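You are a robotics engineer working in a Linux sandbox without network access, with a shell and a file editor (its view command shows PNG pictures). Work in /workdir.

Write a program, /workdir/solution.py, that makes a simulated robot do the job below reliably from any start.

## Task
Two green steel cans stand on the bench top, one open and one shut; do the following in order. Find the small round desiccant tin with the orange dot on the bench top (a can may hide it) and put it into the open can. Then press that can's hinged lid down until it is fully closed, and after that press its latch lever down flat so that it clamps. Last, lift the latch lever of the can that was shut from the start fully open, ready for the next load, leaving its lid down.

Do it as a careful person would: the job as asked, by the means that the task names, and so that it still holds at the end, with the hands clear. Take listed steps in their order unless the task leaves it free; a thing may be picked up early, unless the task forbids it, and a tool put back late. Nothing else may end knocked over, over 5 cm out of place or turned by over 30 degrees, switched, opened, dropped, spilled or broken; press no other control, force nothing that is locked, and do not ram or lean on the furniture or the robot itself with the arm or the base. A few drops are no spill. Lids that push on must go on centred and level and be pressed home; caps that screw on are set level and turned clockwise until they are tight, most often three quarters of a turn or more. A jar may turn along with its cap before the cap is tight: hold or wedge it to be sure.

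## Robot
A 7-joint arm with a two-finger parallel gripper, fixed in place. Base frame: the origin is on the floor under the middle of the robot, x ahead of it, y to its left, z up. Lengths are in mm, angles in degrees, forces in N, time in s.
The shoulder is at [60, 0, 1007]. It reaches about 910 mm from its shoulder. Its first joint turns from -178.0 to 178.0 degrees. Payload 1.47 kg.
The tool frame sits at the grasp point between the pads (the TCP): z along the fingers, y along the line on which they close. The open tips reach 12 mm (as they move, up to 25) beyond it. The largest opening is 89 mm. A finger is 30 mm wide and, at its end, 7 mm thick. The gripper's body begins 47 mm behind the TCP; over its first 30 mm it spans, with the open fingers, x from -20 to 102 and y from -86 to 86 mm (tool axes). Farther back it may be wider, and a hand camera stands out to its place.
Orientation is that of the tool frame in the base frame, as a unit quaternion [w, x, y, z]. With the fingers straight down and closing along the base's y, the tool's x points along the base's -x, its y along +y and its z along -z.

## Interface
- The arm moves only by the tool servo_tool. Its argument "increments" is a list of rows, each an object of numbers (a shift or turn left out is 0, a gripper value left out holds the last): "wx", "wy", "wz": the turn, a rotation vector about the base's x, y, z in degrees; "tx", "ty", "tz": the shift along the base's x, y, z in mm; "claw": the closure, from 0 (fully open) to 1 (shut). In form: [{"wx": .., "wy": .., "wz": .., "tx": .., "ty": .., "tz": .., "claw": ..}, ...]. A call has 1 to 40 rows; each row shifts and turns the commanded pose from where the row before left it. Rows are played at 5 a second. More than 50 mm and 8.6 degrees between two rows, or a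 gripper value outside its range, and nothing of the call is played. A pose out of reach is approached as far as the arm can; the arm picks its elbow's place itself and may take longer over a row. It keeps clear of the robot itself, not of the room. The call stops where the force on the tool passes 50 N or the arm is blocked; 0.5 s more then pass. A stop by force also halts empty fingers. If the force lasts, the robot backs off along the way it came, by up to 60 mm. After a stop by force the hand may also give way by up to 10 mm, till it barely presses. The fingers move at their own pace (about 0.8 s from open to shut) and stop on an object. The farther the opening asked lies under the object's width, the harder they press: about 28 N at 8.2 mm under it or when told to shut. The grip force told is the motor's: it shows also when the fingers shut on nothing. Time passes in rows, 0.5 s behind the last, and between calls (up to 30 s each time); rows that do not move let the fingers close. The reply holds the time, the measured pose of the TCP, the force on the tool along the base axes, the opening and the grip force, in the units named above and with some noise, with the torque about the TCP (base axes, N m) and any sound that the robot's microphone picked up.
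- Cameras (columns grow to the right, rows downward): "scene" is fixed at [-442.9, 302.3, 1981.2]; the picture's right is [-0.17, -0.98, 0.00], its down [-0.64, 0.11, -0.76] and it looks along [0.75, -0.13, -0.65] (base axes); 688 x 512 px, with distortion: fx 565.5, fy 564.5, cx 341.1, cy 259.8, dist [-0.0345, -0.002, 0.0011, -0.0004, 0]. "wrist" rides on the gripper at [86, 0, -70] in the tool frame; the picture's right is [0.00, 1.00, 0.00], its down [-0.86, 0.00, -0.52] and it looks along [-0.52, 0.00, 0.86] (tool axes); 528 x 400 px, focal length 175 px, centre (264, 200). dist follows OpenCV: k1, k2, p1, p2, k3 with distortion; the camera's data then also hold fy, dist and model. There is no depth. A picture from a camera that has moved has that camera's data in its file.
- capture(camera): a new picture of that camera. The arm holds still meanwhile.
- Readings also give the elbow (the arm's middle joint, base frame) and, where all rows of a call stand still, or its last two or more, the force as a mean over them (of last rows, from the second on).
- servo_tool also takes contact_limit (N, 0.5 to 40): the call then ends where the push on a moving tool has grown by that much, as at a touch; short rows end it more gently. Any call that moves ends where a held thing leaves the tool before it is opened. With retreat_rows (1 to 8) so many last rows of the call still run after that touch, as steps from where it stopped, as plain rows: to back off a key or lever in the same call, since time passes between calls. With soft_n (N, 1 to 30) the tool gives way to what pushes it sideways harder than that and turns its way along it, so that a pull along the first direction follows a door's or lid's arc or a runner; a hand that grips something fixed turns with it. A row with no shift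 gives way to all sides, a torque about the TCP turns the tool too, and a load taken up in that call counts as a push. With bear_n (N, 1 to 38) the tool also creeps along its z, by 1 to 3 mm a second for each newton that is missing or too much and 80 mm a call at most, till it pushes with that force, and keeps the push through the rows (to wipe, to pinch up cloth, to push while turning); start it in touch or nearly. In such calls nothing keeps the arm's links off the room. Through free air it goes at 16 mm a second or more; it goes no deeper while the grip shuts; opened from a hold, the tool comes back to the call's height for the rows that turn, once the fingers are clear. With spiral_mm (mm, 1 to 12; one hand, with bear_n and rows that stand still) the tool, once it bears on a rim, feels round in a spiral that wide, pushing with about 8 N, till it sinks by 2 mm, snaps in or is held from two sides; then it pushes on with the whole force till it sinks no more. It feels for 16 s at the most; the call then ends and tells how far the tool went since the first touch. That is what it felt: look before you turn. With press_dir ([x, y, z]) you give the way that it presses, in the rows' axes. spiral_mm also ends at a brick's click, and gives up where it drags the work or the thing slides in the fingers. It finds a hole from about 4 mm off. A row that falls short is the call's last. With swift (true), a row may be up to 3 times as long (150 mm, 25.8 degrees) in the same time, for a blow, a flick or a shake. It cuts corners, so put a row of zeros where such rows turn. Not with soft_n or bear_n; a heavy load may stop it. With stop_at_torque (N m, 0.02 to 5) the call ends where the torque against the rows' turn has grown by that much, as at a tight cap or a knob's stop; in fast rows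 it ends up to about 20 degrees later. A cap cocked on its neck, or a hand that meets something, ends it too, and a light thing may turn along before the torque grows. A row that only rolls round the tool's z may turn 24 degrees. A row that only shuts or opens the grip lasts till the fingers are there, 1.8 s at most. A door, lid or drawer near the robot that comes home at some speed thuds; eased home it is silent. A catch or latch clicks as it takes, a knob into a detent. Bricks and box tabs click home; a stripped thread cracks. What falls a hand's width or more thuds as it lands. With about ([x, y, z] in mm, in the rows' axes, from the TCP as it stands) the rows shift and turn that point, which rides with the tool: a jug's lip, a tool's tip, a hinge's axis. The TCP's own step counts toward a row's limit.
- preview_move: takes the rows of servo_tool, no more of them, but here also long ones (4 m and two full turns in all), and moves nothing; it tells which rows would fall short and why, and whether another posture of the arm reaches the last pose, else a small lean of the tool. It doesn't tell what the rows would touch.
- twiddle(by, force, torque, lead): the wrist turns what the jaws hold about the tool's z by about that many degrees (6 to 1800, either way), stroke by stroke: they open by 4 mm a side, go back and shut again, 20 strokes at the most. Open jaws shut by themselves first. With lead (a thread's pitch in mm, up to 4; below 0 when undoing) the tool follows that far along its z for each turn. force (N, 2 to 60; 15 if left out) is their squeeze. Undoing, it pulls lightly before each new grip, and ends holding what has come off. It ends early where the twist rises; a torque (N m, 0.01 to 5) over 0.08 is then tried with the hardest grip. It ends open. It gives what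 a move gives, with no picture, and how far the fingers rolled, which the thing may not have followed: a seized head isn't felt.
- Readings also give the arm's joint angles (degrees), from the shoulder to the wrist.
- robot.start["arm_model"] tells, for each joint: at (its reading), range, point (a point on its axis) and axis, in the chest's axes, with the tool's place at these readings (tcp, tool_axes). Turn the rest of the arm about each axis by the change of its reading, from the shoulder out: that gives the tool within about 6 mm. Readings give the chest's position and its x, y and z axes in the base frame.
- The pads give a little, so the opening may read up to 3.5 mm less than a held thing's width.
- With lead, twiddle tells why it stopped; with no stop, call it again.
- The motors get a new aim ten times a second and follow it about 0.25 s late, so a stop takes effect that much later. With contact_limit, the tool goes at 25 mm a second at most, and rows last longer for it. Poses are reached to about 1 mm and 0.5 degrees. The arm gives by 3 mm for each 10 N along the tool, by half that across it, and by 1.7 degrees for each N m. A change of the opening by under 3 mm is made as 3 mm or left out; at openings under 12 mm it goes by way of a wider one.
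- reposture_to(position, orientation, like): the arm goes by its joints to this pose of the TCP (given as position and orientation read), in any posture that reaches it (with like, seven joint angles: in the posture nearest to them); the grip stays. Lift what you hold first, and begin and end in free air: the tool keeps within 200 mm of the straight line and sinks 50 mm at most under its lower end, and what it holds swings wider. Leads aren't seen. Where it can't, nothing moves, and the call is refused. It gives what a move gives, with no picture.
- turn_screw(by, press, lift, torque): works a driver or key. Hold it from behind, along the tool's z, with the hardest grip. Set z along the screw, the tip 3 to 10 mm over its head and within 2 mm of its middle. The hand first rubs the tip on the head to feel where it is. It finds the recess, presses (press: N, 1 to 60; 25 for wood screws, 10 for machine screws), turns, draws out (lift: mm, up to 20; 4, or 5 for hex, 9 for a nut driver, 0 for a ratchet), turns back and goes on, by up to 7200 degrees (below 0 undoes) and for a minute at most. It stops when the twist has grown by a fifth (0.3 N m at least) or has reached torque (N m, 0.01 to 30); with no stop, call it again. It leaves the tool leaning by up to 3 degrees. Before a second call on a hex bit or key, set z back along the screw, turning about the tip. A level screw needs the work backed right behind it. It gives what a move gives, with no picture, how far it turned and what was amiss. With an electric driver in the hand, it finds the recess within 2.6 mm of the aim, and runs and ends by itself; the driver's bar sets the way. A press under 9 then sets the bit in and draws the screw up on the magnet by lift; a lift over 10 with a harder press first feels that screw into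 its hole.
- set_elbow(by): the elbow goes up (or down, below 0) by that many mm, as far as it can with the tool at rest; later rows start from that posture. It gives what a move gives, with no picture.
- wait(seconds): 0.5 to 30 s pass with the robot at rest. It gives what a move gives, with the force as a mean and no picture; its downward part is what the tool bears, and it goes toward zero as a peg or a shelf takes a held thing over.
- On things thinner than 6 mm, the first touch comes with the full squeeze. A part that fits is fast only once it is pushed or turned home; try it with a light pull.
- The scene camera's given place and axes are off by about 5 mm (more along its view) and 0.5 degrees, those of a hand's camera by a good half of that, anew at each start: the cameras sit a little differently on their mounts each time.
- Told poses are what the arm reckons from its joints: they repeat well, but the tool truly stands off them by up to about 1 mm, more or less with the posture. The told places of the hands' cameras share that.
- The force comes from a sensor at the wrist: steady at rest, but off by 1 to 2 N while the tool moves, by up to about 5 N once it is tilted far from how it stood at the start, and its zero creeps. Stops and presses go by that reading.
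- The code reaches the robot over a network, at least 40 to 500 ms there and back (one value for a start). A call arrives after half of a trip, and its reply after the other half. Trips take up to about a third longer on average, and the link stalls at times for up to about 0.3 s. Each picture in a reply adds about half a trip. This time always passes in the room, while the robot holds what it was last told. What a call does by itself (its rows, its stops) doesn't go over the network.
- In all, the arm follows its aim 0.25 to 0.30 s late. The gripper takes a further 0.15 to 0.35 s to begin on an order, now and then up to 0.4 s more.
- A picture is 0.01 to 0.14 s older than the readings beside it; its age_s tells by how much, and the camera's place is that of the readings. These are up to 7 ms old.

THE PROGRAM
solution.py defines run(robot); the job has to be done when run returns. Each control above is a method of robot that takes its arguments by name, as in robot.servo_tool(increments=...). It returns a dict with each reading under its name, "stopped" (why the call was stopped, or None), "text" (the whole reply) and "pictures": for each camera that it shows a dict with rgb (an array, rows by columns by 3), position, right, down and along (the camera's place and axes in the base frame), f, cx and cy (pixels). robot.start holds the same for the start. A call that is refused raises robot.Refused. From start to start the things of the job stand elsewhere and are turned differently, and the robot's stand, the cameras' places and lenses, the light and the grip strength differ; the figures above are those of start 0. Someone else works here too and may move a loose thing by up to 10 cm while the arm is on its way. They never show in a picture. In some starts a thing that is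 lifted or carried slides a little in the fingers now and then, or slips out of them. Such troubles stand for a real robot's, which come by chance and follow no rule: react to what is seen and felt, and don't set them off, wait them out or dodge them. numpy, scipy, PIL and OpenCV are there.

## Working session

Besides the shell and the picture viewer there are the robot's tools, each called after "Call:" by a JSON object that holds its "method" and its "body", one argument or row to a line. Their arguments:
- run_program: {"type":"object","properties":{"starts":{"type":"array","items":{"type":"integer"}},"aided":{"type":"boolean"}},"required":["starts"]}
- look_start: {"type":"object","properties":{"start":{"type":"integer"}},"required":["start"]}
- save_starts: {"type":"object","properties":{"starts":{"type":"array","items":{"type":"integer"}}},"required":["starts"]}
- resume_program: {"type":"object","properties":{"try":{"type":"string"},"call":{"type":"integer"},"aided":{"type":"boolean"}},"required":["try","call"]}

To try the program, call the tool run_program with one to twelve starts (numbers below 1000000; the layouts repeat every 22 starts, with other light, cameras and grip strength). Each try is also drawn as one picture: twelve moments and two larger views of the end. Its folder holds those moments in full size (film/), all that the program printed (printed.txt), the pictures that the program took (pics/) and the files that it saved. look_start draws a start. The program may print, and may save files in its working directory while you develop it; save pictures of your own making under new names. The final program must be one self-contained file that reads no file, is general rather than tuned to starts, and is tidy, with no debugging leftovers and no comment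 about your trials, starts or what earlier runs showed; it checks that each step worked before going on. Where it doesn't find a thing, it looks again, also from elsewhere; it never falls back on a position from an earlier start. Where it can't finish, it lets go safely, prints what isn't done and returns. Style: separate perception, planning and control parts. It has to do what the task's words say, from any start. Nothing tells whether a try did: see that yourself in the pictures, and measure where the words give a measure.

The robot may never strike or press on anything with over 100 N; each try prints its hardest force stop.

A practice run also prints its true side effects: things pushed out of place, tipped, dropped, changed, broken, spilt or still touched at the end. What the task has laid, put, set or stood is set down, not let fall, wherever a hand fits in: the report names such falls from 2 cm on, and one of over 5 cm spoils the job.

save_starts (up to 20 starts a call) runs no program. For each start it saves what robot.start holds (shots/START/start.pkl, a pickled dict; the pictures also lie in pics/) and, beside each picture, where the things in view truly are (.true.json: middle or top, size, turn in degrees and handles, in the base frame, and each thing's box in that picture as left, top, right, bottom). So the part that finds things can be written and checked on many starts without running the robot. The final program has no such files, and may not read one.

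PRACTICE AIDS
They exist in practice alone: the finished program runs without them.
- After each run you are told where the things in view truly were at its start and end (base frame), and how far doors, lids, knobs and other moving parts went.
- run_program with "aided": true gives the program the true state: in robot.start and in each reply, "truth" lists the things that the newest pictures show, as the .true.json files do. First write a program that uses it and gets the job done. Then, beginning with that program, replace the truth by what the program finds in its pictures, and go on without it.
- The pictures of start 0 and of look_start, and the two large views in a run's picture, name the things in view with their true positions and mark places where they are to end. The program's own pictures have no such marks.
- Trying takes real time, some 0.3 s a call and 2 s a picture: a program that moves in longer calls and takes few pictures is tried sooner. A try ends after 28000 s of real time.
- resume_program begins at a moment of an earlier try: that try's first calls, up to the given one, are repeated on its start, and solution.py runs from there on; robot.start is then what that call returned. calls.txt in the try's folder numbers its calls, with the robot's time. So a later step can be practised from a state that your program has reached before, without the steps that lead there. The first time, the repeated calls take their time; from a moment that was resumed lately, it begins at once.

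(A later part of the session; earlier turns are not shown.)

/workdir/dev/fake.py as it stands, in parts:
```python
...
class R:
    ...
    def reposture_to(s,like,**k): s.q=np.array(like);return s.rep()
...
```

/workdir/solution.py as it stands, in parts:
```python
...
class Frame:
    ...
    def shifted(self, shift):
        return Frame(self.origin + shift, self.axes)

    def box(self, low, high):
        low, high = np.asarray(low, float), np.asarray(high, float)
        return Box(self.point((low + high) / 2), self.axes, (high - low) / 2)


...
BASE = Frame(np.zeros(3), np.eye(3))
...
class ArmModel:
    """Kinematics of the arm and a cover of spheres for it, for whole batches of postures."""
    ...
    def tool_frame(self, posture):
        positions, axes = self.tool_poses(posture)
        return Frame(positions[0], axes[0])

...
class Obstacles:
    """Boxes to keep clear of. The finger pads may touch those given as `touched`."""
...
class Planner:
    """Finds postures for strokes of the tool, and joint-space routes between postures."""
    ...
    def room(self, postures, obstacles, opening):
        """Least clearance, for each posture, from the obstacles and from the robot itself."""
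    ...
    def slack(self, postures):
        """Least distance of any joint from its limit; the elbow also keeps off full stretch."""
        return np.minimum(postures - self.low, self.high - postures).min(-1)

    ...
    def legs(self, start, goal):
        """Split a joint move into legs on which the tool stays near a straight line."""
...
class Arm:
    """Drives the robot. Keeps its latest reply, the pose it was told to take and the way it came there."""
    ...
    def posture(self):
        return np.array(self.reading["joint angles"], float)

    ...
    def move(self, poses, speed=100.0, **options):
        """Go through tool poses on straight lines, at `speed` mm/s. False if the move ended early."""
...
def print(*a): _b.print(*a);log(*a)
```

```bash
cd /workdir && cat src/20_view.py src/22_cans.py src/24_track.py
```

```text
# ======================================================================================
# Perception
# ======================================================================================

def entry_depths(origins, directions, halves):
    """Where rays enter a box that is centred on the origin of their axes; infinite if they miss."""
    near, far = np.float32(0), np.float32(np.inf)
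    for k in range(3):
        inverse = 1 / np.where(np.abs(directions[..., k]) < 1e-6, np.float32(1e-6), directions[..., k])
        middle, reach = -origins[..., k] * inverse, np.float32(halves[k]) * np.abs(inverse)
        near, far = np.maximum(near, middle - reach), np.minimum(far, middle + reach)
    return np.where(near < far, near, np.float32(np.inf))


def first_hits(origin, directions, boxes):
    """Distance along each ray to the nearest of the boxes."""
    depths = np.full(directions.shape[:-1], np.inf)
    for box in boxes:
        depths = np.minimum(depths, entry_depths((origin - box.centre) @ box.axes, directions @ box.axes, box.half))
    return depths


def in_sight(origin, points, boxes, tolerance=6.0):
    """Whether no box stands between a viewpoint and each of the points."""
    distances = np.linalg.norm(points - origin, axis=-1)
    return first_hits(origin, (points - origin) / distances[..., None], boxes) > distances - tolerance


def sample(image, pixels):
    """Bilinear values of an image at an array of (column, row) places."""
    places = np.asarray(pixels, np.float32).reshape(-1, 2)[:, ::-1].T
    return ndimage.map_coordinates(image, places, order=1, mode="nearest").reshape(np.shape(pixels)[:-1])


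class View:
    """One picture with its camera, and the places in it where the robot hides the room."""
    MASK_STEP = 4

    def __init__(self, name, picture, model, posture, opening, white=None):
        """`white` is the colour of light grey in this camera; if not given it is taken from the picture."""
        self.name = name
        self.told = self.camera = camera_pose(picture)
        self.focal = np.array([picture["f"], picture.get("fy", picture["f"])], float)
        self.centre = np.array([picture["cx"], picture["cy"]], float)
        self.distortion = np.array(picture.get("dist", np.zeros(5)), float)
        self.size = np.array(picture["rgb"].shape[1::-1])
        self.free = self._free_of_robot(model, posture, opening)
        self.white = self._light_grey(picture["rgb"]) if white is None else white
        self.rgb = (picture["rgb"] / self.white).astype(np.float32)
        self.grey = cv2.GaussianBlur(self.rgb.mean(2), (0, 0), 0.7)
        self.paint = self._paint()

    def project(self, points, camera=None):
        """Pixels of points; those behind the camera or far off its axis come out beyond the picture."""
        local = (camera or self.camera).local(points)
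        depth = np.maximum(local[..., 2], np.linalg.norm(local[..., :2], axis=-1) / 2.5 + 1e-6)
        x, y = local[..., 0] / depth, local[..., 1] / depth
        k1, k2, p1, p2, k3 = self.distortion
        r2 = x * x + y * y
        limited = np.minimum(r2, 2.0)
        scale = 1 + limited * (k1 + limited * (k2 + limited * k3))
        bent = np.stack([x * scale + 2 * p1 * x * y + p2 * (r2 + 2 * x * x),
                         y * scale + 2 * p2 * x * y + p1 * (r2 + 2 * y * y)], -1)
        return bent * self.focal + self.centre

    def rays(self, pixels):
        """Unit directions through pixels."""
        plane = ((np.asarray(pixels, float) - self.centre) / self.focal).reshape(-1, 1, 2)
        if self.distortion.any() and len(plane):
            plane = cv2.undistortPoints(plane, np.eye(3), self.distortion)
        local = np.concatenate([plane[:, 0], np.ones((len(plane), 1))], 1)
        return unit(local @ self.camera.axes.T).reshape(np.shape(pixels)[:-1] + (3,))

    def grid(self, step):
        columns, rows = (np.arange(step / 2 - 0.5, extent, step) for extent in self.size)
        return np.stack(np.meshgrid(columns, rows), -1)

    def shows(self, pixels, border=2):
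        """Whether pixels lie in the picture and clear of the robot."""
        inside = ((pixels > border) & (pixels < self.size - 1 - border)).all(-1)
        cells = np.where(inside[..., None], pixels + 0.5, 0).astype(int) // self.MASK_STEP
        return inside & self.free[cells[..., 1], cells[..., 0]]

    def _free_of_robot(self, model, posture, opening):
        rays, origin = self.rays(self.grid(self.MASK_STEP)).astype(np.float32), self.camera.origin
        offsets = model.spheres(posture, opening)[0] - origin
        distances = np.linalg.norm(offsets, axis=1)
        radii = model.radii + 2 + 0.008 * distances
        apart = distances > radii + 15
        limits = np.sqrt(distances[apart] ** 2 - radii[apart] ** 2)
        hidden = (rays @ offsets[apart].T.astype(np.float32) > limits).any(-1)
        boxes = [BASE.box(low, high) for low, high in model.STAND]
        boxes += [model.tool_frame(posture).box(low, high) for low, high in model.hand_outline(opening)]
        hidden |= np.isfinite(first_hits(origin, rays, boxes))
        return ~ndimage.binary_dilation(hidden)

    def _light_grey(self, rgb):
        pixels = rgb[self.MASK_STEP // 2::self.MASK_STEP, self.MASK_STEP // 2::self.MASK_STEP][self.free] + 1.0
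        brightness = pixels.mean(1)
        level = np.percentile(brightness, 80)
        light = pixels[(brightness > 0.7 * level) & (brightness <= max(level, 245))]
        return level * np.median(light / light.mean(1, keepdims=True), axis=0)

    def _paint(self):
        """How much each pixel looks like the cans' dark green paint, from -1 to 1."""
        red, green, blue = cv2.split(cv2.GaussianBlur(self.rgb, (0, 0), 1.6))
        odds = (2.7 - 13 * np.maximum((red + green + blue) / 3, 0.18)
                + 240 * np.clip(green - (red + blue) / 2, 0, 0.03) - 42 * np.maximum(red - blue, 0))
        return np.tanh(odds / 2)


class CanSearch:
    """Finds cans roughly, by how well their outlines cover the green paint in some views."""
    REGION = BASE.box((0, -750, BENCH_TOP), (1050, 950, BENCH_TOP + 560))

    def __init__(self, views):
        self.views, self.bundles, paint, dark = views, [], [], []
        self.random = np.random.default_rng(0)
        for view in views:
            step, weight = (9, 0.5) if view.name == "wrist" else (view.focal[0] / 65, 1.0)
            pixels = view.grid(step).reshape(-1, 2)
            rays = view.rays(pixels)
            keep = view.shows(pixels) & np.isfinite(first_hits(view.camera.origin, rays, [self.REGION]))
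            self.bundles.append((view.camera.origin, rays[keep].astype(np.float32)))
            darkness = np.maximum(view.paint, np.tanh((0.36 - view.grey) / 0.08))
            for values, image in ((paint, view.paint), (dark, darkness)):
                values.append(weight * sample(cv2.GaussianBlur(image, (0, 0), step / 4), pixels[keep]))
        self.paint, self.dark = np.concatenate(paint), np.concatenate(dark)

    def _hits(self, boxes, places):
        """Which rays meet the boxes of a can at the origin, when it is put at each of the places."""
        turns = Rotation.from_rotvec(np.radians(places[:, 2:]) * UP).as_matrix()
        spin = turns[:1] if np.ptp(places[:, 2]) == 0 else turns
        parts = []
        for origin, rays in self.bundles:
            local = np.einsum("ni,nij->nj", origin - places * [1, 1, 0], turns)
            hit = np.zeros((len(places), len(rays)), bool)
            for box in boxes:
                start = ((local - box.centre) @ box.axes).astype(np.float32)[:, None]
                hit |= np.isfinite(entry_depths(start, rays @ (spin @ box.axes).astype(np.float32), box.half))
            parts.append(hit)
        return np.hstack(parts)

    def _cover(self, can, places):
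        """The rays that meet the body, and those that meet only the lid, whose inside is black."""
        model = can.moved_to((0, 0, 0))
        block = model.frame.box((-Can.HALF_LENGTH, -Can.HALF_WIDTH, 0), (Can.HALF_LENGTH, Can.HALF_WIDTH, 186))
        body = self._hits([block], places)
        lid = self._hits(model.lid_boxes()[:1] + model.lever_boxes()[:1], places) if can.lid else np.zeros_like(body)
        return body, lid & ~body

    def unexplained(self, can):
        """The rays that pass a can."""
        if can is None:
            return np.ones(len(self.paint), bool)
        body, lid = self._cover(can, can.place[None])
        return ~(body | lid)[0]

    def scores(self, can, places, beside=None):
        """How much is explained by the can at each of the places, over what the can `beside` explains."""
        body, lid = self._cover(can, np.atleast_2d(places))
        left = self.unexplained(beside)
        return body @ (self.paint * left) + lid @ (self.dark * left)

    def polish(self, can, beside, spread=16.0):
        """Move a can to the best place nearby."""
        place = can.place
        for scale in spread * 0.65 ** np.arange(5):
            places = np.vstack([place, place + self.random.normal(size=(30, 3)) * [scale, scale, scale / 2.5]])
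            place = places[np.argmax(self.scores(can, places, beside))]
        return can.moved_to(place)

    def best_place(self, can, beside, low=(100, -650), high=(950, 850), yaws=range(0, 180, 15)):
        """The best place within a region for a can of this shape, or None if no paint is seen there."""
        spots = np.stack(np.meshgrid(*(np.arange(a, b, 25.0) for a, b in zip(low, high))), -1).reshape(-1, 2)
        if beside is not None:
            spots = spots[np.linalg.norm(spots - beside.place[:2], axis=1) > 2 * Can.HALF_WIDTH]
        column = np.stack([np.c_[spots, np.full(len(spots), BENCH_TOP + z)] for z in (40, 90, 140)])
        votes = []
        for view in self.views:
            pixels = view.project(column)
            shown = view.shows(pixels)
            votes.append((sample(view.paint, pixels) * shown).sum(0) / np.maximum(shown.sum(0), 1))
        spots = spots[(np.min(votes, 0) > -0.6) & (np.max(votes, 0) > 0.1)]
        if not len(spots):
            return None
        grids = [np.c_[spots, np.full(len(spots), yaw)] for yaw in yaws]
        scores = np.concatenate([self.scores(can, places, beside) for places in grids])
        return self.polish(can.moved_to(np.vstack(grids)[np.argmax(scores)]), beside) if scores.max() > 10 else None

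    def pairs(self):
        """Readings of the views as (score, can, shut can or None), the best first."""
        first = self.best_place(Can(0, 0, 0), None)
        if first is None:
            return []
        second = self.best_place(Can(0, 0, 0), first)
        readings = [(first, second)]
        for body, other in ((first, second), (second, first)):
            if body is not None:
                opened = replace(body, lid=Can.LID_OPEN, lever=Can.LEVER_OPEN)
                for yaw in (body.yaw, body.yaw + 180):
                    found = self.best_place(opened, other, body.place[:2] - 100, body.place[:2] + 101,
                                            yaw + np.arange(-45, 46, 15))
                    readings += [(found, other)] if found else []
        ranked = []
        for can, shut in readings:
            shut = shut and self.polish(shut, can)
            can = self.polish(can, shut, 8.0)
            score = self.scores(can, can.place, shut)[0] + (self.scores(shut, shut.place)[0] if shut else 0)
            ranked.append((float(score), can, shut))
        return sorted(ranked, key=lambda reading: -reading[0])


GLARE = 0.42  # pixels by which a light background eats into a dark outline


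def box_edges(box, spacing, margin):
    """Points along the twelve edges of a box, and the direction of the edge at each."""
    points, directions = [], []
    for k in range(3):
        run = box.half[k] - margin
        if run > 0:
            steps = np.linspace(-run, run, int(2 * run / spacing) + 2)[:, None] * np.eye(3)[k]
            for signs in ((1, 1), (1, -1), (-1, 1), (-1, -1)):
                points.append(steps + np.insert(signs, k, 0) * box.half)
                directions.append(np.tile(np.eye(3)[k], (len(steps), 1)))
    return np.vstack(points) @ box.axes.T + box.centre, np.vstack(directions) @ box.axes.T


@dataclass
class Edges:
    """Points of a can's outline in one view, and where the picture has its edge near each."""
    points: np.ndarray
    normals: np.ndarray
    found: np.ndarray
    offsets: np.ndarray
    slop: np.ndarray

    @property
    def agreeing(self):
        return np.abs(self.offsets) < 1.0 + self.slop


def find_edges(view, can, boxes, screens, reach, spacing=9.0):
    """Match the outline of some of a can's boxes with dark-to-light edges up to `reach` mm from it.

    `screens` are other things, which may hide the outline.
    """
    origin = view.camera.origin
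    points, directions = map(np.vstack, zip(*(box_edges(box, spacing, 5.0) for box in boxes)))
    pixels = view.project(points)
    keep = view.shows(pixels, 4)
    points, directions, pixels = points[keep], directions[keep], pixels[keep]
    normals = unit(view.project(points + directions) - pixels + 1e-9)[:, ::-1] * [1, -1]
    own = can.outline_boxes()

    def covered(offset):
        return np.isfinite(first_hits(origin, view.rays(pixels + offset * normals), own))

    normals *= np.where(covered(0.2), -1, 1)[:, None]
    keep = ~covered(0.2) & ~covered(2.5) & covered(-0.2) & covered(-1.2) & in_sight(origin, points, screens)
    keep &= view.shows(pixels + 3 * normals) & view.shows(pixels - 3 * normals)
    points, pixels, normals = points[keep], pixels[keep], normals[keep]

    scale = view.focal[0] / view.camera.local(points)[:, 2]
    steps = np.arange(-26.0, 26.1, 0.5)
    track = pixels[:, None] + steps[:, None] * normals[:, None]
    profile = sample(view.grey, track)
    rise = np.roll(profile, -2, 1) - np.roll(profile, 2, 1)
    inner = np.roll(profile, 4, 1)
    peak = (rise >= np.roll(rise, 1, 1)) & (rise > np.roll(rise, -1, 1))
    limit = np.minimum(reach * scale + 1.5, 23)[:, None]
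    fit = peak & (np.abs(steps) < limit) & (inner < 0.62) & view.shows(track)
    strength = np.where(fit, rise / (inner + 0.15), 0)
    best = np.argmax(np.minimum(strength, 0.8) * np.exp(-0.5 * (steps / limit) ** 2), axis=1)
    rows = np.arange(len(points))
    before, here, after = (rise[rows, (best + k) % len(steps)] for k in (-1, 0, 1))
    offsets = steps[best] + 0.25 * (before - after) / np.minimum(before - 2 * here + after, -1e-9)
    offsets = np.where(strength[rows, best] > 0.14, offsets + GLARE, np.nan)
    return Edges(can.frame.local(points), normals, pixels + offsets[:, None] * normals, offsets, 0.8 * scale)


class Tracker:
    """Holds the places of the two cans and the mounting errors of the cameras, and refines them by edges."""
    CANS = (slice(0, 3), slice(3, 6))
    CAMERAS = {"wrist": slice(6, 12), "scene": slice(12, 18)}
    ROUGH, DRIFT = np.array([15.0, 15.0, 5.0]), np.array([0.8, 0.8, 0.2])

    def __init__(self, cans):
        self.shapes = list(cans)
        self.state = np.r_[cans[0].place, cans[1].place, np.zeros(12)]
        spreads = np.r_[self.ROUGH, self.ROUGH, [3, 3, 3], [0.35] * 3, [5, 5, 10], [0.5] * 3]
        self.covariance = np.diag(spreads ** 2)

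    def can(self, index, state=None):
        return self.shapes[index].moved_to((self.state if state is None else state)[self.CANS[index]])

    def camera(self, view, state=None):
        error = (self.state if state is None else state)[self.CAMERAS[view.name]]
        return view.told.child(error[:3], turn(error[3:], 1))

    def doubt(self, index):
        """How far, in mm, the ends of a can may be from where they are thought to be."""
        x, y, yaw = np.diag(self.covariance)[self.CANS[index]]
        return float(np.sqrt(x + y + yaw * np.radians(Can.HALF_LENGTH) ** 2))

    def put(self, index, can):
        """Forget where a can was, and take a rough new place for it."""
        part = self.CANS[index]
        self.shapes[index], self.state[part] = can, can.place
        self.covariance[part], self.covariance[:, part] = 0, 0
        self.covariance[part, part] = np.diag(self.ROUGH ** 2)

    def edges(self, view, index, fixtures, reach):
        view.camera = self.camera(view)
        can = self.can(index)
        return find_edges(view, can, can.outline_boxes()[:4], fixtures + self.can(1 - index).outline_boxes(), reach)

    def refine(self, views, fixtures):
        """Take in new views. Returns, for each can, how many points of its outline they bear out."""
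        self.covariance[:6, :6] += np.diag(np.tile(self.DRIFT, 2) ** 2)
        prior, firmness = self.state.copy(), np.linalg.inv(self.covariance)
        reaches = (20, 12, 6, 3, 2) if max(self.doubt(0), self.doubt(1)) > 8 else (9, 5, 2)
        for reach in reaches:
            matches = [(view, index, self.edges(view, index, fixtures, reach)) for view in views for index in (0, 1)]
            matches = [match for match in matches if np.isfinite(match[2].offsets).sum() > 5]
            information = firmness
            for _ in range(3 if matches else 0):
                errors = self._errors(matches, self.state)
                slopes = np.column_stack([self._errors(matches, self.state + step) - errors
                                          for step in np.eye(18) * 0.01]) / 0.01
                weights = self._weights(matches) / (1 + (errors / (0.5 * reach)) ** 2)
                information = firmness + slopes.T @ (weights[:, None] * slopes)
                self.state = self.state - np.linalg.solve(
                    information, slopes.T @ (weights * errors) + firmness @ (self.state - prior))
        self.covariance = np.linalg.inv(information)
        return [sum(self.edges(view, index, fixtures, 2).agreeing.sum() for view in views) for index in (0, 1)]

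    def _errors(self, matches, state):
        """How far each found edge is off the outline, in standard deviations."""
        errors = []
        for view, index, edges in matches:
            pixels = view.project(self.can(index, state).frame.point(edges.points), self.camera(view, state))
            error = ((pixels - edges.found) * edges.normals).sum(1) / np.hypot(0.6, edges.slop)
            errors.append(error[np.isfinite(edges.offsets)])
        return np.concatenate(errors)

    @staticmethod
    def _weights(matches):
        """Neighbouring points err alike, so that each outline only counts as a few of them."""
        weights = []
        for view, _, edges in matches:
            count = np.isfinite(edges.offsets).sum()
            weights.append(np.full(count, min(0.4, (25 if view.name == "wrist" else 12) / count)))
        return np.concatenate(weights)
```

```bash
cd /workdir && cat src/26_tin.py src/28_observer.py; cat dev/dbg.py dev/trace.py dev/sub.py dev/lib.py; ls runs
```

```text
def level_picture(view, centre, span, step):
    """A view redrawn on the level plane through `centre`. Returns the plane's points and their colours."""
    offsets = np.arange(-span, span + 1, step)
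    plane = centre + np.stack(np.broadcast_arrays(offsets[:, None], offsets[None], 0.0), -1)
    pixels = view.project(plane).astype(np.float32)
    return plane, cv2.remap(view.rgb, pixels[..., 0], pixels[..., 1], cv2.INTER_LINEAR)


def ring_offsets(radius, count):
    angles = np.linspace(0, 2 * np.pi, count, endpoint=False)
    return radius * np.column_stack([np.cos(angles), np.sin(angles)])


def find_dots(view, centre, span):
    """Orange dots in a ring of grey, as (strength, place), on the level plane through `centre`."""
    step = 2.0
    plane, colours = level_picture(view, centre, span, step)
    red, green, blue = cv2.split(cv2.GaussianBlur(colours, (0, 0), 2.5 / step))
    total = red + green + blue + 0.1
    warmth, redness = (red - blue) / total, (red - green) / total
    dots = []
    for peak in np.argwhere((warmth == ndimage.maximum_filter(warmth, 9)) & (warmth > 0.06) & (red - blue > 0.04)):
        here, ring = tuple(peak), (peak + ring_offsets(21 / step, 12))[:, ::-1]
        ring_warmth = sample(warmth, ring)
        rise, unevenness = warmth[here] - np.median(ring_warmth), np.ptp(ring_warmth)
        if rise < 0.08 or unevenness > 0.4 * rise or abs(np.median(ring_warmth)) > 0.07:
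            continue
        hue = (redness[here] - np.median(sample(redness, ring))) / rise
        near = tuple(slice(max(k - 8, 0), k + 9) for k in peak)
        share = np.clip(5 * (warmth[near] - warmth[here]) / rise + 3, 0, 1)
        diameter = 2 * step * np.sqrt(share.sum() / np.pi)
        if 0.33 < hue < 0.8 and 11 < diameter < 26 and np.median(sample(total, ring)) > 0.45 * total[here]:
            dots.append((float(rise - 2 * unevenness), np.average(plane[near].reshape(-1, 3), 0, share.ravel())))
    return dots


class Observer:
    """Turns pictures into a Scene, and keeps that up to date."""
    OPEN_BONUS, CLOSE_CALL = 15.0, 45.0

    def __init__(self, model):
        self.model, self.whites = model, {}
        self.tracker = self.bench = self.tin = None

    def view(self, name, picture, posture, opening):
        view = View(name, picture, self.model, posture, opening, self.whites.get(name))
        self.whites[name] = view.white
        if self.tracker:
            view.camera = self.tracker.camera(view)
        return view

    @property
    def scene(self):
        return Scene(self.bench, self.tracker.can(LOAD), self.tracker.can(SPARE), self.tin)

    def assume(self, index, **angles):
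        """Take note of a new angle of a can's lid or lever."""
        self.tracker.shapes[index] = replace(self.tracker.shapes[index], **angles)

    def find_cans(self, views):
        """Start afresh from these views. Returns every can that they may show, on any likely reading."""
        readings = [(score + self.OPEN_BONUS * bool(can.lid), can, shut)
                    for score, can, shut in CanSearch(views).pairs()]
        readings.sort(key=lambda reading: -reading[0])
        self.tracker = None
        if readings and readings[0][2]:
            _, can, shut = readings[0]
            roles = [(can, shut)] if can.lid else [(can, shut), (shut, can)]
            pairs = [(load, replace(spare, yaw=spare.yaw + half)) for load, spare in roles for half in (0, 180)]
            self.tracker = Tracker(max(pairs, key=lambda pair: self._trays_seen(views, Bench(pair[1]))))
            self.tracker.refine(views, Bench(self.tracker.can(SPARE)).boxes())
            self.bench = Bench(self.tracker.can(SPARE))
        return [can for score, *cans in readings if score > readings[0][0] - self.CLOSE_CALL for can in cans if can]

    @staticmethod
    def _trays_seen(views, bench):
        """How well the views show brass where this bench would have its trays; its front must face the robot."""
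        votes = 0.0
        for view in views:
            pixels = view.project(bench.tray_tops())
            red, blue = (sample(view.rgb[..., k], pixels[view.shows(pixels)]) for k in (0, 2))
            votes += np.sum(red > 1.35 * blue + 0.03)
        return votes + 20 * (bench.frame.local(np.zeros(3))[0] < 0)

    def follow_cans(self, views):
        """Refine the places of the cans, and find them again if they were moved. True if one was."""
        fixtures, search, moved = self.bench.boxes(), CanSearch(views), False
        for index in (LOAD, SPARE):
            can, other = self.tracker.can(index), self.tracker.can(1 - index)
            rough = search.best_place(can, other, can.place[:2] - 125, can.place[:2] + 126,
                                      can.yaw + np.arange(-30, 31, 15))
            staying, shifted = deepcopy(self.tracker), deepcopy(self.tracker)
            shifted.put(index, rough or can)
            before, after = (tracker.refine(views, fixtures)[index] for tracker in (staying, shifted))
            if after > 1.3 * before + 25:
                self.tracker.put(index, shifted.can(index))
                moved = True
        self.tracker.refine(views, fixtures)
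        return moved

    def angle(self, views, index, part, choices):
        """Which of the choices for the angle of a can's "lid" or "lever" the views bear out best."""
        screens = self.bench.boxes() + self.tracker.can(1 - index).outline_boxes()
        scores = []
        for angle in choices:
            can = replace(self.tracker.can(index), **{part: angle})
            boxes, spacing = (can.outline_boxes()[1:4], 9.0) if part == "lid" else (can.outline_boxes()[4:], 3.0)
            agreeing = np.concatenate([find_edges(view, can, boxes, screens, 2, spacing).agreeing for view in views])
            scores.append(agreeing.sum() - 0.6 * (~agreeing).sum())
        return choices[int(np.argmax(scores))]

    def find_tin(self, views, near=None, span=900.0, decoys=()):
        """Look for the tin on the bench top or on the open can's floor. True if it was seen."""
        centre = np.r_[(600.0, 0.0) if near is None else near[:2], BENCH_TOP + TIN_HEIGHT]
        screens, sightings = self.scene.boxes(), []
        for view in views:
            for strength, place in find_dots(view, centre, span):
                if (self.bench.holds(place, -20) and in_sight(view.camera.origin, place[None], screens)[0]
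                        and all(np.linalg.norm(place - decoy) > 50 for decoy in decoys)):
                    sightings.append((strength, np.linalg.norm(place - view.camera.origin), place))
        if sightings:
            clearest = max(sightings, key=lambda sighting: sighting[0])[2]
            same = [sighting for sighting in sightings if np.linalg.norm(sighting[2] - clearest) < 50]
            self.tin = min(same, key=lambda sighting: sighting[1])[2]
        return bool(sightings)

    def hiding_places(self):
        """A grid of the places within reach where the tin may lie."""
        spots = np.stack(np.meshgrid(np.arange(-300, 1000, 30.0), np.arange(-900, 901, 30.0),
                                     [BENCH_TOP + TIN_HEIGHT]), -1).reshape(-1, 3)
        spots = spots[self.bench.holds(spots) & (np.linalg.norm(spots - self.model.shoulder, axis=1) < 950)]
        return spots[Obstacles(self.scene.boxes()[1:]).distances(spots).min(1) > TIN_RADIUS - 8]

    def unseen(self, views, spots):
        """Those of the spots where none of the views would have shown the whole tin."""
        rings = spots[:, None] + np.c_[ring_offsets(TIN_RADIUS - 10, 4), np.zeros(4)]
        seen = np.zeros(len(spots), bool)
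        for view in views:
            origin = view.camera.origin
            sharp = view.focal[0] * (origin[2] - spots[:, 2]) / ((spots - origin) ** 2).sum(1) > 0.17
            seen |= sharp & (view.shows(view.project(rings)) & in_sight(origin, rings, self.scene.boxes())).all(1)
        return spots[~seen]


# ---- development helpers
import time as _time
np.set_printoptions(precision=1,suppress=True,linewidth=170)
import builtins as _b
def log(*a):
    with open('trace.txt','a') as f: _b.print(*a,file=f)
class Spy:
    def __init__(s,robot,verbose=True): s.r=robot;s.start=robot.start;s.Refused=robot.Refused;s.truth=robot.start.get('truth');s.v=verbose;s.n=0;s.bad=0;s.known={};s.keep(s.truth)
    def keep(s,T):
        if not T: return
        s.truth=T
    def __getattr__(s,name):
        f=getattr(s.r,name)
        def call(**k):
            try: r=f(**k)
            except s.r.Refused as e:
                log('REFUSED',name,e,np.array(k.get('like',[])).round());s.bad+=1;raise
            s.n+=1;s.keep(r.get('truth'))
            if 'position' in r and s.v:
                extra=''
                if name=='reposture_to': extra=' dq %.0f'%np.abs(np.array(r['joint angles'])-k['like']).max()
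                snd=[l[:60] for l in r['text'].split('\n') if l.split(':')[0] not in ('time','position','orientation','ft_force','torque','opening','grasp_force','joint angles','elbow','chest position','chest axes','mean force',"joints allow a turn about the tool's z of")]
                log(f"#{s.n} {name[:5]} t{r['time']:.0f}",np.array(r['position']),'F',np.array(r['ft_force']),'op',r['opening'],r['grasp_force'],'q',np.array(r['joint angles']).round().astype(int).tolist(),extra,snd or '',
                      [t['now'] for t in (s.truth or []) if t['name'].startswith('can l')])
            return r
        return call
def true_things(T):
    out={}
    for t in T:
        if 'desiccant' in t['name']: out['tin']=np.array(t['centre'])
    lids=[t for t in T if t['name']=='can lid'];levers=[t for t in T if t['name']=='can latch']
    for t in T:
        if t['name'].startswith('waiting') and 'centre' in t:
            yaw=t['yaw']+90;u=turn(UP,yaw)[:,0];c=np.array(t['centre'])-4.5*u
            lid=[l for l in lids if np.linalg.norm(np.array(l['pivot'][:2])-(c-150.5*u)[:2])<20]
            can=Can(c[0],c[1],yaw,lid[0]['now'] if lid else 103.)
            lev=[l for l in levers if np.linalg.norm(np.array(l['pivot'])-can.lever_frame.origin)<20]
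            out['open']=replace(can,lever=lev[0]['now'] if lev else 70.)
    for l in levers:
        if 'open' in out and np.linalg.norm(np.array(l['pivot'])-out['open'].lever_frame.origin)<20: continue
        if l['pivot'][2]>1100: continue
        u=np.cross(UP,unit(l['axis']));c=np.array(l['pivot'])-155*u
        out['shut']=Can(c[0],c[1],np.degrees(np.arctan2(u[1],u[0])),0,l['now'])
    return out
def true_bench(shut): return Bench(shut)


# ---- development tracing (not part of the final program)
def _wrap(cls,name,after):
    f=getattr(cls,name)
    def g(self,*a,**k):
        t=_time.process_time();r=f(self,*a,**k);after(self,r,a,_time.process_time()-t);return r
    setattr(cls,name,g)
def _pl(p): return ' '.join((type(p.stroke).__name__,' '.join('%s=%.0f'%(a[:5],b) for a,b in vars(p.variant).items()),'room %.1f score %.0f'%(p.room,p.score),str(p.posture.round().astype(int).tolist()))) if p else None
def _cans(o):
    if not o.tracker: return None
    return ' '.join('%s lid %.0f +-%.1f'%(o.tracker.can(i).place,o.tracker.can(i).lid,o.tracker.doubt(i)) for i in(0,1))+' cam %s'%o.tracker.state[6:9]
_wrap(Planner,'plans',lambda s,r,a,t:log('  plans',len(r),'%.1fs'%t,_pl(r[0] if r else None)))
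_wrap(Planner,'adjust',lambda s,r,a,t:log('  adjust',_pl(r)))
_wrap(Planner,'route',lambda s,r,a,t:(r is None or t>2) and log('  route',r and len(r),'%.1fs'%t))
_wrap(Observer,'find_cans',lambda s,r,a,t:log('  find_cans','%.1fs'%t,len(r),_cans(s)))
_wrap(Observer,'follow_cans',lambda s,r,a,t:log('  follow','%.1fs'%t,'MOVED' if r else '',_cans(s)))
_wrap(Observer,'find_tin',lambda s,r,a,t:log('  find_tin',r,s.tin))
_wrap(Observer,'angle',lambda s,r,a,t:log('  angle',a[1],a[2],r))
_run=run
def run(robot):
    spy=Spy(robot);_run(spy);print('refused',spy.bad)
def print(*a): _b.print(*a);log(*a)
def sub(p,*pairs):
    s=open('/workdir/'+p).read()
    for a,b in pairs:
        assert s.count(a)==1,(p,a,s.count(a))
        s=s.replace(a,b)
    open('/workdir/'+p,'w').write(s)
import sys,time,glob,pickle;sys.path.insert(0,'/workdir/dev')
import vis
exec(''.join(open(f).read() for f in sorted(glob.glob('/workdir/src/*.py'))+['/workdir/dev/dbg.py']))
SAVED=sorted(int(p.split('/')[-1]) for p in glob.glob('/workdir/shots/*'))
def start_views(s):
    st=vis.load(s);m=ArmModel(st)
    return st,m,[View(n,st['pictures'][n],m,np.array(st['joint angles']),st['opening']) for n in('scene','wrist')]
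def full_truth(s):
    T=true_things(vis.truth(s))
    if s>21:
        T0=true_things(vis.truth(s%22));T={**T0,**T}
    return T
def show(v,cans=(),k=1,paint=False,col=(0,0,255)):
    im=np.clip(v.rgb*220,0,255).astype(np.uint8)[:,:,::-1].copy();im=(255*(im/255.)**.75).astype(np.uint8)
    if paint: im=cv2.cvtColor(((v.paint+1)*127).astype(np.uint8),cv2.COLOR_GRAY2BGR)
    im=cv2.resize(im,None,fx=k,fy=k,interpolation=cv2.INTER_CUBIC)
    for c in cans:
        for b in c.outline_boxes():
            C=np.array([b.centre+b.axes@(b.half*[i,j,l]) for i in(-1,1) for j in(-1,1) for l in(-1,1)])
            for i in range(8):
                for d in(1,2,4):
                    if not i&d:
                        for u in (v.project(np.linspace(C[i],C[i|d],30))+.5)*k:
                            if 0<=u[0]<im.shape[1] and 0<=u[1]<im.shape[0]: im[int(u[1]),int(u[0])]=col
    return im
def sheet(ims,cols,out='/workdir/tmp/a.png'):
    h=max(i.shape[0] for i in ims);w=max(i.shape[1] for i in ims)
    ims=[np.pad(i,((0,h-i.shape[0]),(0,w-i.shape[1]),(0,0))) for i in ims]
    while len(ims)%cols: ims.append(ims[0]*0)
    cv2.imwrite(out,np.vstack([np.hstack(ims[i:i+cols]) for i in range(0,len(ims),cols)]))
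def run_views(run,s):
    import re,os
    st,m,V=start_views(s);L=[]
    for l in open(f'/workdir/runs/{run}/printed.txt'):
        g=re.search(r' op ([\d.-]+) [\d.-]+ q \[([^\]]*)\]',l)
        if g: L.append((np.array(list(map(float,g.group(2).split(',')))),float(g.group(1))))
    out=[]
    C=np.array([m.tool_frame(q).point([86,0,-70]) for q,_ in L]);D=np.array([m.tool_frame(q).axes@[-.52,0,.855] for q,_ in L])
    for f in sorted(glob.glob(f'/workdir/runs/{run}/pics/*_wrist.png'))[1:]:
        p=vis.loadpic(f[:-4]);i=np.argmin(np.linalg.norm(C-p['position'],axis=1)+300*np.linalg.norm(D-p['along'],axis=1))
        v=View('wrist',p,m,L[i][0],L[i][1],V[1].white);v.id=os.path.basename(f)[:3];out.append(v)
    return st,m,V,out
002_start1
004_start3
006_start2
007_start13
008_start7
009_start12
009_start7
010_start6
011_start13
012_start13
013_start0
013_start13
014_start1
014_start2
014_start4
014_start5
```

```bash
cd /workdir && cat tmp/s1.py; ls runs/014_start4; head -c 1500 runs/014_start4/calls.txt; grep -h -B1 -E "dq (1[5-9]|[2-9][0-9]|1[0-9][0-9])" runs/01[34]*/trace.txt | cut -c1-260 | head -60
```

```text
exec(open('/workdir/dev/lib.py').read())
import re
st=vis.load(5);m=ArmModel(st);pl=Planner(m);print(m.low,m.high)
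def parts(q):
    c=m.spheres(np.array([q],float),60).astype(np.float32);d=(pl.stand.distances(c)-m.radii[:,None])[0][m.link>1].min(0)
    a,b=pl.pairs;own=(np.linalg.norm(c[:,a]-c[:,b],axis=2)-m.radii[a]-m.radii[b]).min();return d.round(),round(float(own))
for q in ([-5,-69,-13,128,25,92,-44],[-34,-63,-9,126,39,106,-62],[13,-65,-29,122,43,98,-78],[13,-66,-29,125,47,94,-82],[9,-54,-35,125,56,109,-93],[7,-55,-36,129,61,109,-93],[1,-51,-35,128,64,114,-96],[70,-86,-75,152,-138,19,-33]): print(q,parts(q))
R=[]
for f in glob.glob('runs/*/trace.txt')+glob.glob('runs/01[0-3]*/printed.txt'):
    for l in open(f):
        g=re.search(r'^#\d+ (\w+) .* q \[([^\]]*)\]',l)
        if g: q=list(map(float,g.group(2).split(',')));d,o=parts(q);R.append([*d,o,g.group(1)=='repos'])
R=np.array(R);print(len(R),np.sort(R[R[:,4]==1],0)[:8],np.sort(R[R[:,4]==0],0)[:8])
calls.txt
film
film.png
pics
printed.txt
solution.py
trace.txt
1 6.2 s reposture_to
2 6.3 s capture
3 6.5 s capture
4 9.6 s capture
5 9.8 s capture
6 12.6 s servo_tool
7 14.4 s reposture_to
8 16.2 s reposture_to
9 16.3 s capture
10 16.5 s capture
11 18.2 s servo_tool
12 21.7 s servo_tool
13 23.6 s servo_tool
14 25.5 s servo_tool
15 27.7 s reposture_to
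16 30.0 s reposture_to
17 30.1 s capture
18 30.4 s capture
19 33.0 s servo_tool
20 41.8 s servo_tool
21 44.7 s servo_tool
22 45.9 s servo_tool
23 51.0 s servo_tool
24 51.1 s capture
25 51.3 s capture
26 54.0 s servo_tool
27 56.5 s reposture_to
28 58.1 s reposture_to
29 59.4 s reposture_to
30 59.6 s capture
31 59.8 s capture
32 62.0 s servo_tool
33 65.2 s servo_tool
34 66.5 s servo_tool
35 74.9 s servo_tool
36 77.4 s servo_tool
37 78.4 s servo_tool
38 78.5 s capture
39 78.8 s capture
40 80.8 s servo_tool
41 82.8 s reposture_to
42 82.9 s capture
43 83.1 s capture
44 86.2 s servo_tool
45 88.3 s reposture_to
46 88.5 s capture
47 88.7 s capture
48 90.5 s servo_tool
49 92.2 s servo_tool
50 95.8 s servo_tool
51 98.9 s servo_tool
52 101.3 s reposture_to
53 101.5 s capture
54 101.7 s capture
55 103.8 s servo_tool
56 107.9 s servo_tool
57 110.3 s servo_tool
58 112.0 s servo_tool
59 114.1 s servo_tool
60 115.8 s reposture_to
61 117.3 s reposture_to
62 117.4 s capture
63 117.7 s capture
64 121.9 s servo_tool
65 123.8 s reposture_to
66 124.0 s capture
67 124.2 s capture
68 126.0 s servo_tool
69 129.8 s servo_tool
70 132.5 s servo_tool
71 134.1 s servo_tool
72 136.3 s reposture_to
73 138.2 s servo_tool
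7#1 repos t4 [ 272.5   22.7 1236.6] F [-0.4  0.   0.3] op 88.9 0.0 q [23, -51, -17, 114, 7, 103, -98]  dq 1  [103.0, 70.0, -0.0]
#2 repos t6 [ 242.2   24.7 1257.5] F [-0.4  0.   0.1] op 88.9 0.0 q [-34, -63, -9, 126, 39, 106, -62]  dq 29  [103.0, 70.0, -0.0]
--
#44 servo t90 [ 252.   109.2 1111.7] F [0.  0.3 0.2] op 88.4 0.1 q [22, -69, -41, 158, -144, -48, 13]   [-0.0, 46.2, -0.0, -0.0]
#45 repos t92 [ 406.3  -51.5 1301.8] F [0.3 0.3 0. ] op 88.4 0.2 q [-5, -53, -25, 141, -104, -26, 35]  dq 42  [-0.0, 46.2, -0.0]
#46 repos t94 [ 398.2 -139.5 1330.2] F [ 0.  -0.1 -0.1] op 88.4 0.0 q [-48, -41, -6, 122, -115, -43, 83]  dq 75  [-0.0, 46.2, -0.0]
--
#48 repos t97 [ 361.7 -234.5 1362.7] F [ 0.2  0.  -0.1] op 88.4 0.1 q [6, -63, -24, 133, -59, 32, 23]  dq 2  [-0.0, 46.2, -0.0]
#49 repos t99 [ 305.9  -12.6 1150.3] F [ 0.2  0.  -0.2] op 88.4 0.0 q [18, -74, -25, 144, 1, 74, -43]  dq 27  [-0.0, 46.2, -0.0]
#50 repos t100 [ 306.4  -13.1 1150.8] F [ 0.1 -0.1 -0.1] op 88.4 0.0 q [18, -73, -25, 144, 1, 74, -43]  dq 27  [-0.0, 46.2, -0.0]
#51 repos t102 [ 293.4   -4.5 1159.6] F [-0.2  0.1 -0.2] op 88.4 0.2 q [29, -81, -23, 144, -9, 77, -25]  dq 16  [-0.0, 46.2, -0.0]
#52 repos t102 [ 293.4   -4.5 1159.5] F [-0.2  0.  -0.3] op 88.4 0.1 q [29, -81, -24, 144, -9, 77, -25]  dq 16  [-0.0, 46.2, -0.0]
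#53 repos t103 [ 293.4   -4.5 1159.5] F [-0.3  0.  -0.3] op 88.4 0.0 q [29, -81, -24, 144, -9, 77, -25]  dq 16  [-0.0, 46.2, -0.0]
#54 repos t104 [ 293.4   -4.5 1159.5] F [-0.2  0.1 -0.3] op 88.4 0.0 q [29, -81, -24, 144, -9, 77, -25]  dq 16  [-0.0, 46.2, -0.0]
--
#6 servo t13 [ 257.5   58.3 1333.5] F [ 0.2 -0.8  0.1] op 72.0 0.1 q [87, -56, -10, 96, -33, 116, 50]   [103.0, 70.0, -0.0]
#7 repos t14 [ 561.9  -94.5 1257.4] F [-0.2 -1.  -0.2] op 72.0 0.0 q [99, -52, -60, 74, -40, 96, 31]  dq 20  [103.0, 70.0, -0.0]
--
#26 servo t54 [ 449.7   98.  1137.6] F [-0.1 -0.3  0. ] op 62.0 0.0 q [122, -62, -54, 95, -46, 117, -44]   [103.0, 70.0, -0.0]
#27 repos t56 [ 295.4  114.2 1352.6] F [-0.2 -1.9 -0.3] op 62.0 0.0 q [56, -75, -18, 132, -1, 53, -45]  dq 31  [103.0, 70.0, -0.0]
--
#25 servo t52 [ 474.9  196.7 1137.5] F [ 0.4  0.2 -0.1] op 61.6 0.1 q [129, -36, -72, 89, -34, 102, -102]   [103.0, 70.0, -0.0]
#26 repos t55 [ 420.5   36.1 1385.5] F [ 0.7  0.  -0.5] op 61.6 0.1 q [63, -40, -54, 91, 35, 88, -102]  dq 52  [103.0, 70.0, -0.0]
#27 repos t56 [ 308.2   41.6 1415.1] F [ 0.4  0.1 -1.2] op 61.6 0.0 q [51, -47, -43, 95, 40, 97, -79]  dq 26  [103.0, 70.0, -0.0]
#28 repos t58 [ 242.4   44.8 1353.8] F [ 0.2 -0.1 -0.3] op 61.6 0.0 q [45, -56, -33, 104, 29, 103, -75]  dq 24  [103.0, 70.0, -0.0]
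#29 repos t59 [ 235.3   28.4 1367.6] F [ 0.8 -0.3 -1. ] op 61.6 0.1 q [42, -60, -32, 105, 28, 99, -74]  dq 26  [103.0, 70.0, -0.0]
#30 repos t60 [ 222.    41.2 1346.7] F [ 0.7  0.5 -0.9] op 61.6 0.1 q [11, -66, -29, 126, 49, 94, -83]  dq 62  [103.0, 70.0, -0.0]
#31 repos t62 [ 192.3   38.3 1319.3] F [ 0.6  0.4 -0.7] op 61.6 0.1 q [12, -67, -28, 123, 41, 101, -81]  dq 31  [103.0, 70.0, -0.0]
#32 repos t63 [ 221.9   41.7 1346.5] F [ 0.8  0.5 -0.8] op 61.6 0.0 q [11, -66, -28, 126, 49, 94, -82]  dq 62  [103.0, 70.0, -0.0]
#33 repos t64 [ 211.2   45.  1347.8] F [ 1.2  0.2 -0.9] op 61.6 0.0 q [20, -66, -28, 121, 41, 95, -72]  dq 21  [103.0, 70.0, -0.0]
#34 repos t65 [ 222.9   41.7 1342.1] F [ 0.6  0.2 -0.9] op 61.6 0.1 q [13, -66, -29, 125, 47, 94, -82]  dq 57  [103.0, 70.0, -0.0]
#35 repos t66 [ 210.3   32.  1339. ] F [ 0.9  0.4 -0.8] op 61.6 0.0 q [13, -65, -29, 122, 43, 98, -78]  dq 28  [103.0, 70.0, -0.0]
#36 repos t67 [ 222.6   41.4 1342.7] F [ 0.8  0.5 -0.9] op 61.6 0.0 q [13, -66, -29, 125, 47, 94, -82]  dq 57  [103.0, 70.0, -0.0]
#37 repos t68 [ 221.9   41.8 1324.9] F [ 0.7  0.3 -0.6] op 61.6 0.1 q [12, -66, -28, 125, 43, 95, -81]  dq 28  [103.0, 70.0, -0.0]
#38 repos t70 [ 227.5   35.4 1323.7] F [ 0.7  0.2 -1.1] op 61.6 0.0 q [9, -54, -35, 125, 56, 109, -93]  dq 55  [103.0, 70.0, -0.0]
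#39 repos t71 [ 202.1   16.6 1323.4] F [ 0.6  0.3 -1.2] op 61.6 0.1 q [12, -53, -38, 120, 52, 116, -88]  dq 25  [103.0, 70.0, -0.0]
#40 repos t72 [ 227.4   35.6 1323.4] F [ 0.7  0.5 -1.4] op 61.6 0.1 q [10, -54, -36, 126, 56, 109, -93]  dq 54  [103.0, 70.0, -0.0]
#41 repos t73 [ 224.9   49.4 1295.9] F [ 0.5  0.4 -0.8] op 61.6 0.0 q [6, -55, -31, 126, 50, 109, -90]  dq 31  [103.0, 70.0, -0.0]
```

```bash
cd /workdir && cat > dev/exp_repost.py <<'EOF'

def run(robot):
    import json
    m=ArmModel(robot.start);pl=Planner(m);arm=Arm(robot,pl);rng=np.random.default_rng(5)
    obs=Obstacles([BASE.box((150,-1200,0),(1400,1200,1130)),BASE.box((250,-600,0),(1400,900,1420))])
    obs=Obstacles([BASE.box((150,-1200,0),(1400,1200,1130))])
    top=Obstacles([BASE.box((330,-600,0),(1400,900,1400)),BASE.box((150,-1200,0),(1400,1200,1130))])
    out=[]
    arm.move([arm.pose.shifted(np.array([-150,0,200.]))])
    for n in range(260):
        q=arm.posture
        for _ in range(3000):
            g=q+rng.normal(size=7)*[28,16,25,16,30,22,30]
            g+=0.15*(np.array([20,-60,-15,115,0,80,0])-g)
            if pl.slack(g)<6: continue
            path=np.linspace(q,g,10)
            r=pl.room(path,top,89)
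            if r[1:].min()<min(25,r[0]) or r[-1]<25: continue
            if len(pl.legs(q,g))>1: continue
            if m.tool_frame(g).origin[0]<100: continue
            break
        else:
            print('stuck');break
        pose=m.tool_frame(g);x,y,z,w=Rotation.from_matrix(pose.axes).as_quat().tolist()
        try:
            arm.reading=robot.reposture_to(position=pose.origin.tolist(),orientation=[w,x,y,z],like=g.tolist())
            out.append(dict(q=q.tolist(),g=g.tolist(),a=arm.posture.tolist(),e=arm.reading['elbow'],st=arm.reading['stopped'],t=arm.reading['text']))
        except robot.Refused as e:
            out.append(dict(q=q.tolist(),g=g.tolist(),a=None,t=str(e)))
    json.dump(out,open('rep.json','w'))
EOF
cat src/*.py dev/exp_repost.py > solution.py; python3 -m py_compile solution.py
```

```text
(no output)
```

Call:
{"method": "run_program", "body": {
  "starts": [0]
}}

```text
start 0: the program ran to its end; ended at 559 s after 261 calls; force stops 0; side effects: can waiting tipped; can waiting on the floor; can waiting was pushed out of place; picture: runs/015_start0/film.png
truly, at the start (base frame, mm): orange-dot desiccant tin middle [778.0, 181.0, 887.0], turned -72.0 degrees; can lid middle [323.0, 163.0, 1209.0], turned to 103.0 degrees (shut 0.0, open 103.0); can latch middle [304.0, 138.0, 1401.0], turned to 70.0 degrees (shut 0.0, open 70.0); can latch middle [255.0, 538.0, 1022.0], turned to -0.0 degrees (shut 0.0, open 70.0); waiting unmarked steel can middle [440.0, 319.0, 971.0], turned -37.0 degrees
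truly, at the end (base frame, mm): orange-dot desiccant tin middle [778.0, 181.0, 887.0], turned -72.0 degrees; can latch middle [255.0, 538.0, 1022.0], turned to -0.0 degrees (shut 0.0, open 70.0)
truly, parts that move: can lid turns from 0 (shut) to 103 (open) degrees: 103 at the start, 80.6 to 103 on the way, 80.6 at the end; can latch turns from 0 (shut) to 70 (open) degrees: 70 at the start, 70 to 70 on the way, 70 at the end; can latch turns from 0 (shut) to 70 (open) degrees: -0 at the start, -0 to -0 on the way, -0 at the end; can latch turns from 0 (shut) to 70 (open) degrees: 68.1 at the start, 68.1 to 68.1 on the way, 68.1 at the end; can latch turns from 0 (shut) to 70 (open) degrees: 69.6 at the start, 69.6 to 70 on the way, 70 at the end; can latch turns from 0 (shut) to 70 (open) degrees: 69.7 at the start, 69.7 to 69.7 on the way, 69.7 at the end; can latch turns from 0 (shut) to 70 (open) degrees: 49.5 at the start, 49.5 to 49.5 on the way, 49.5 at the end; can latch turns from 0 (shut) to 70 (open) degrees: 50.1 at the start, 50.1 to 50.1 on the way, 50.1 at the end
```

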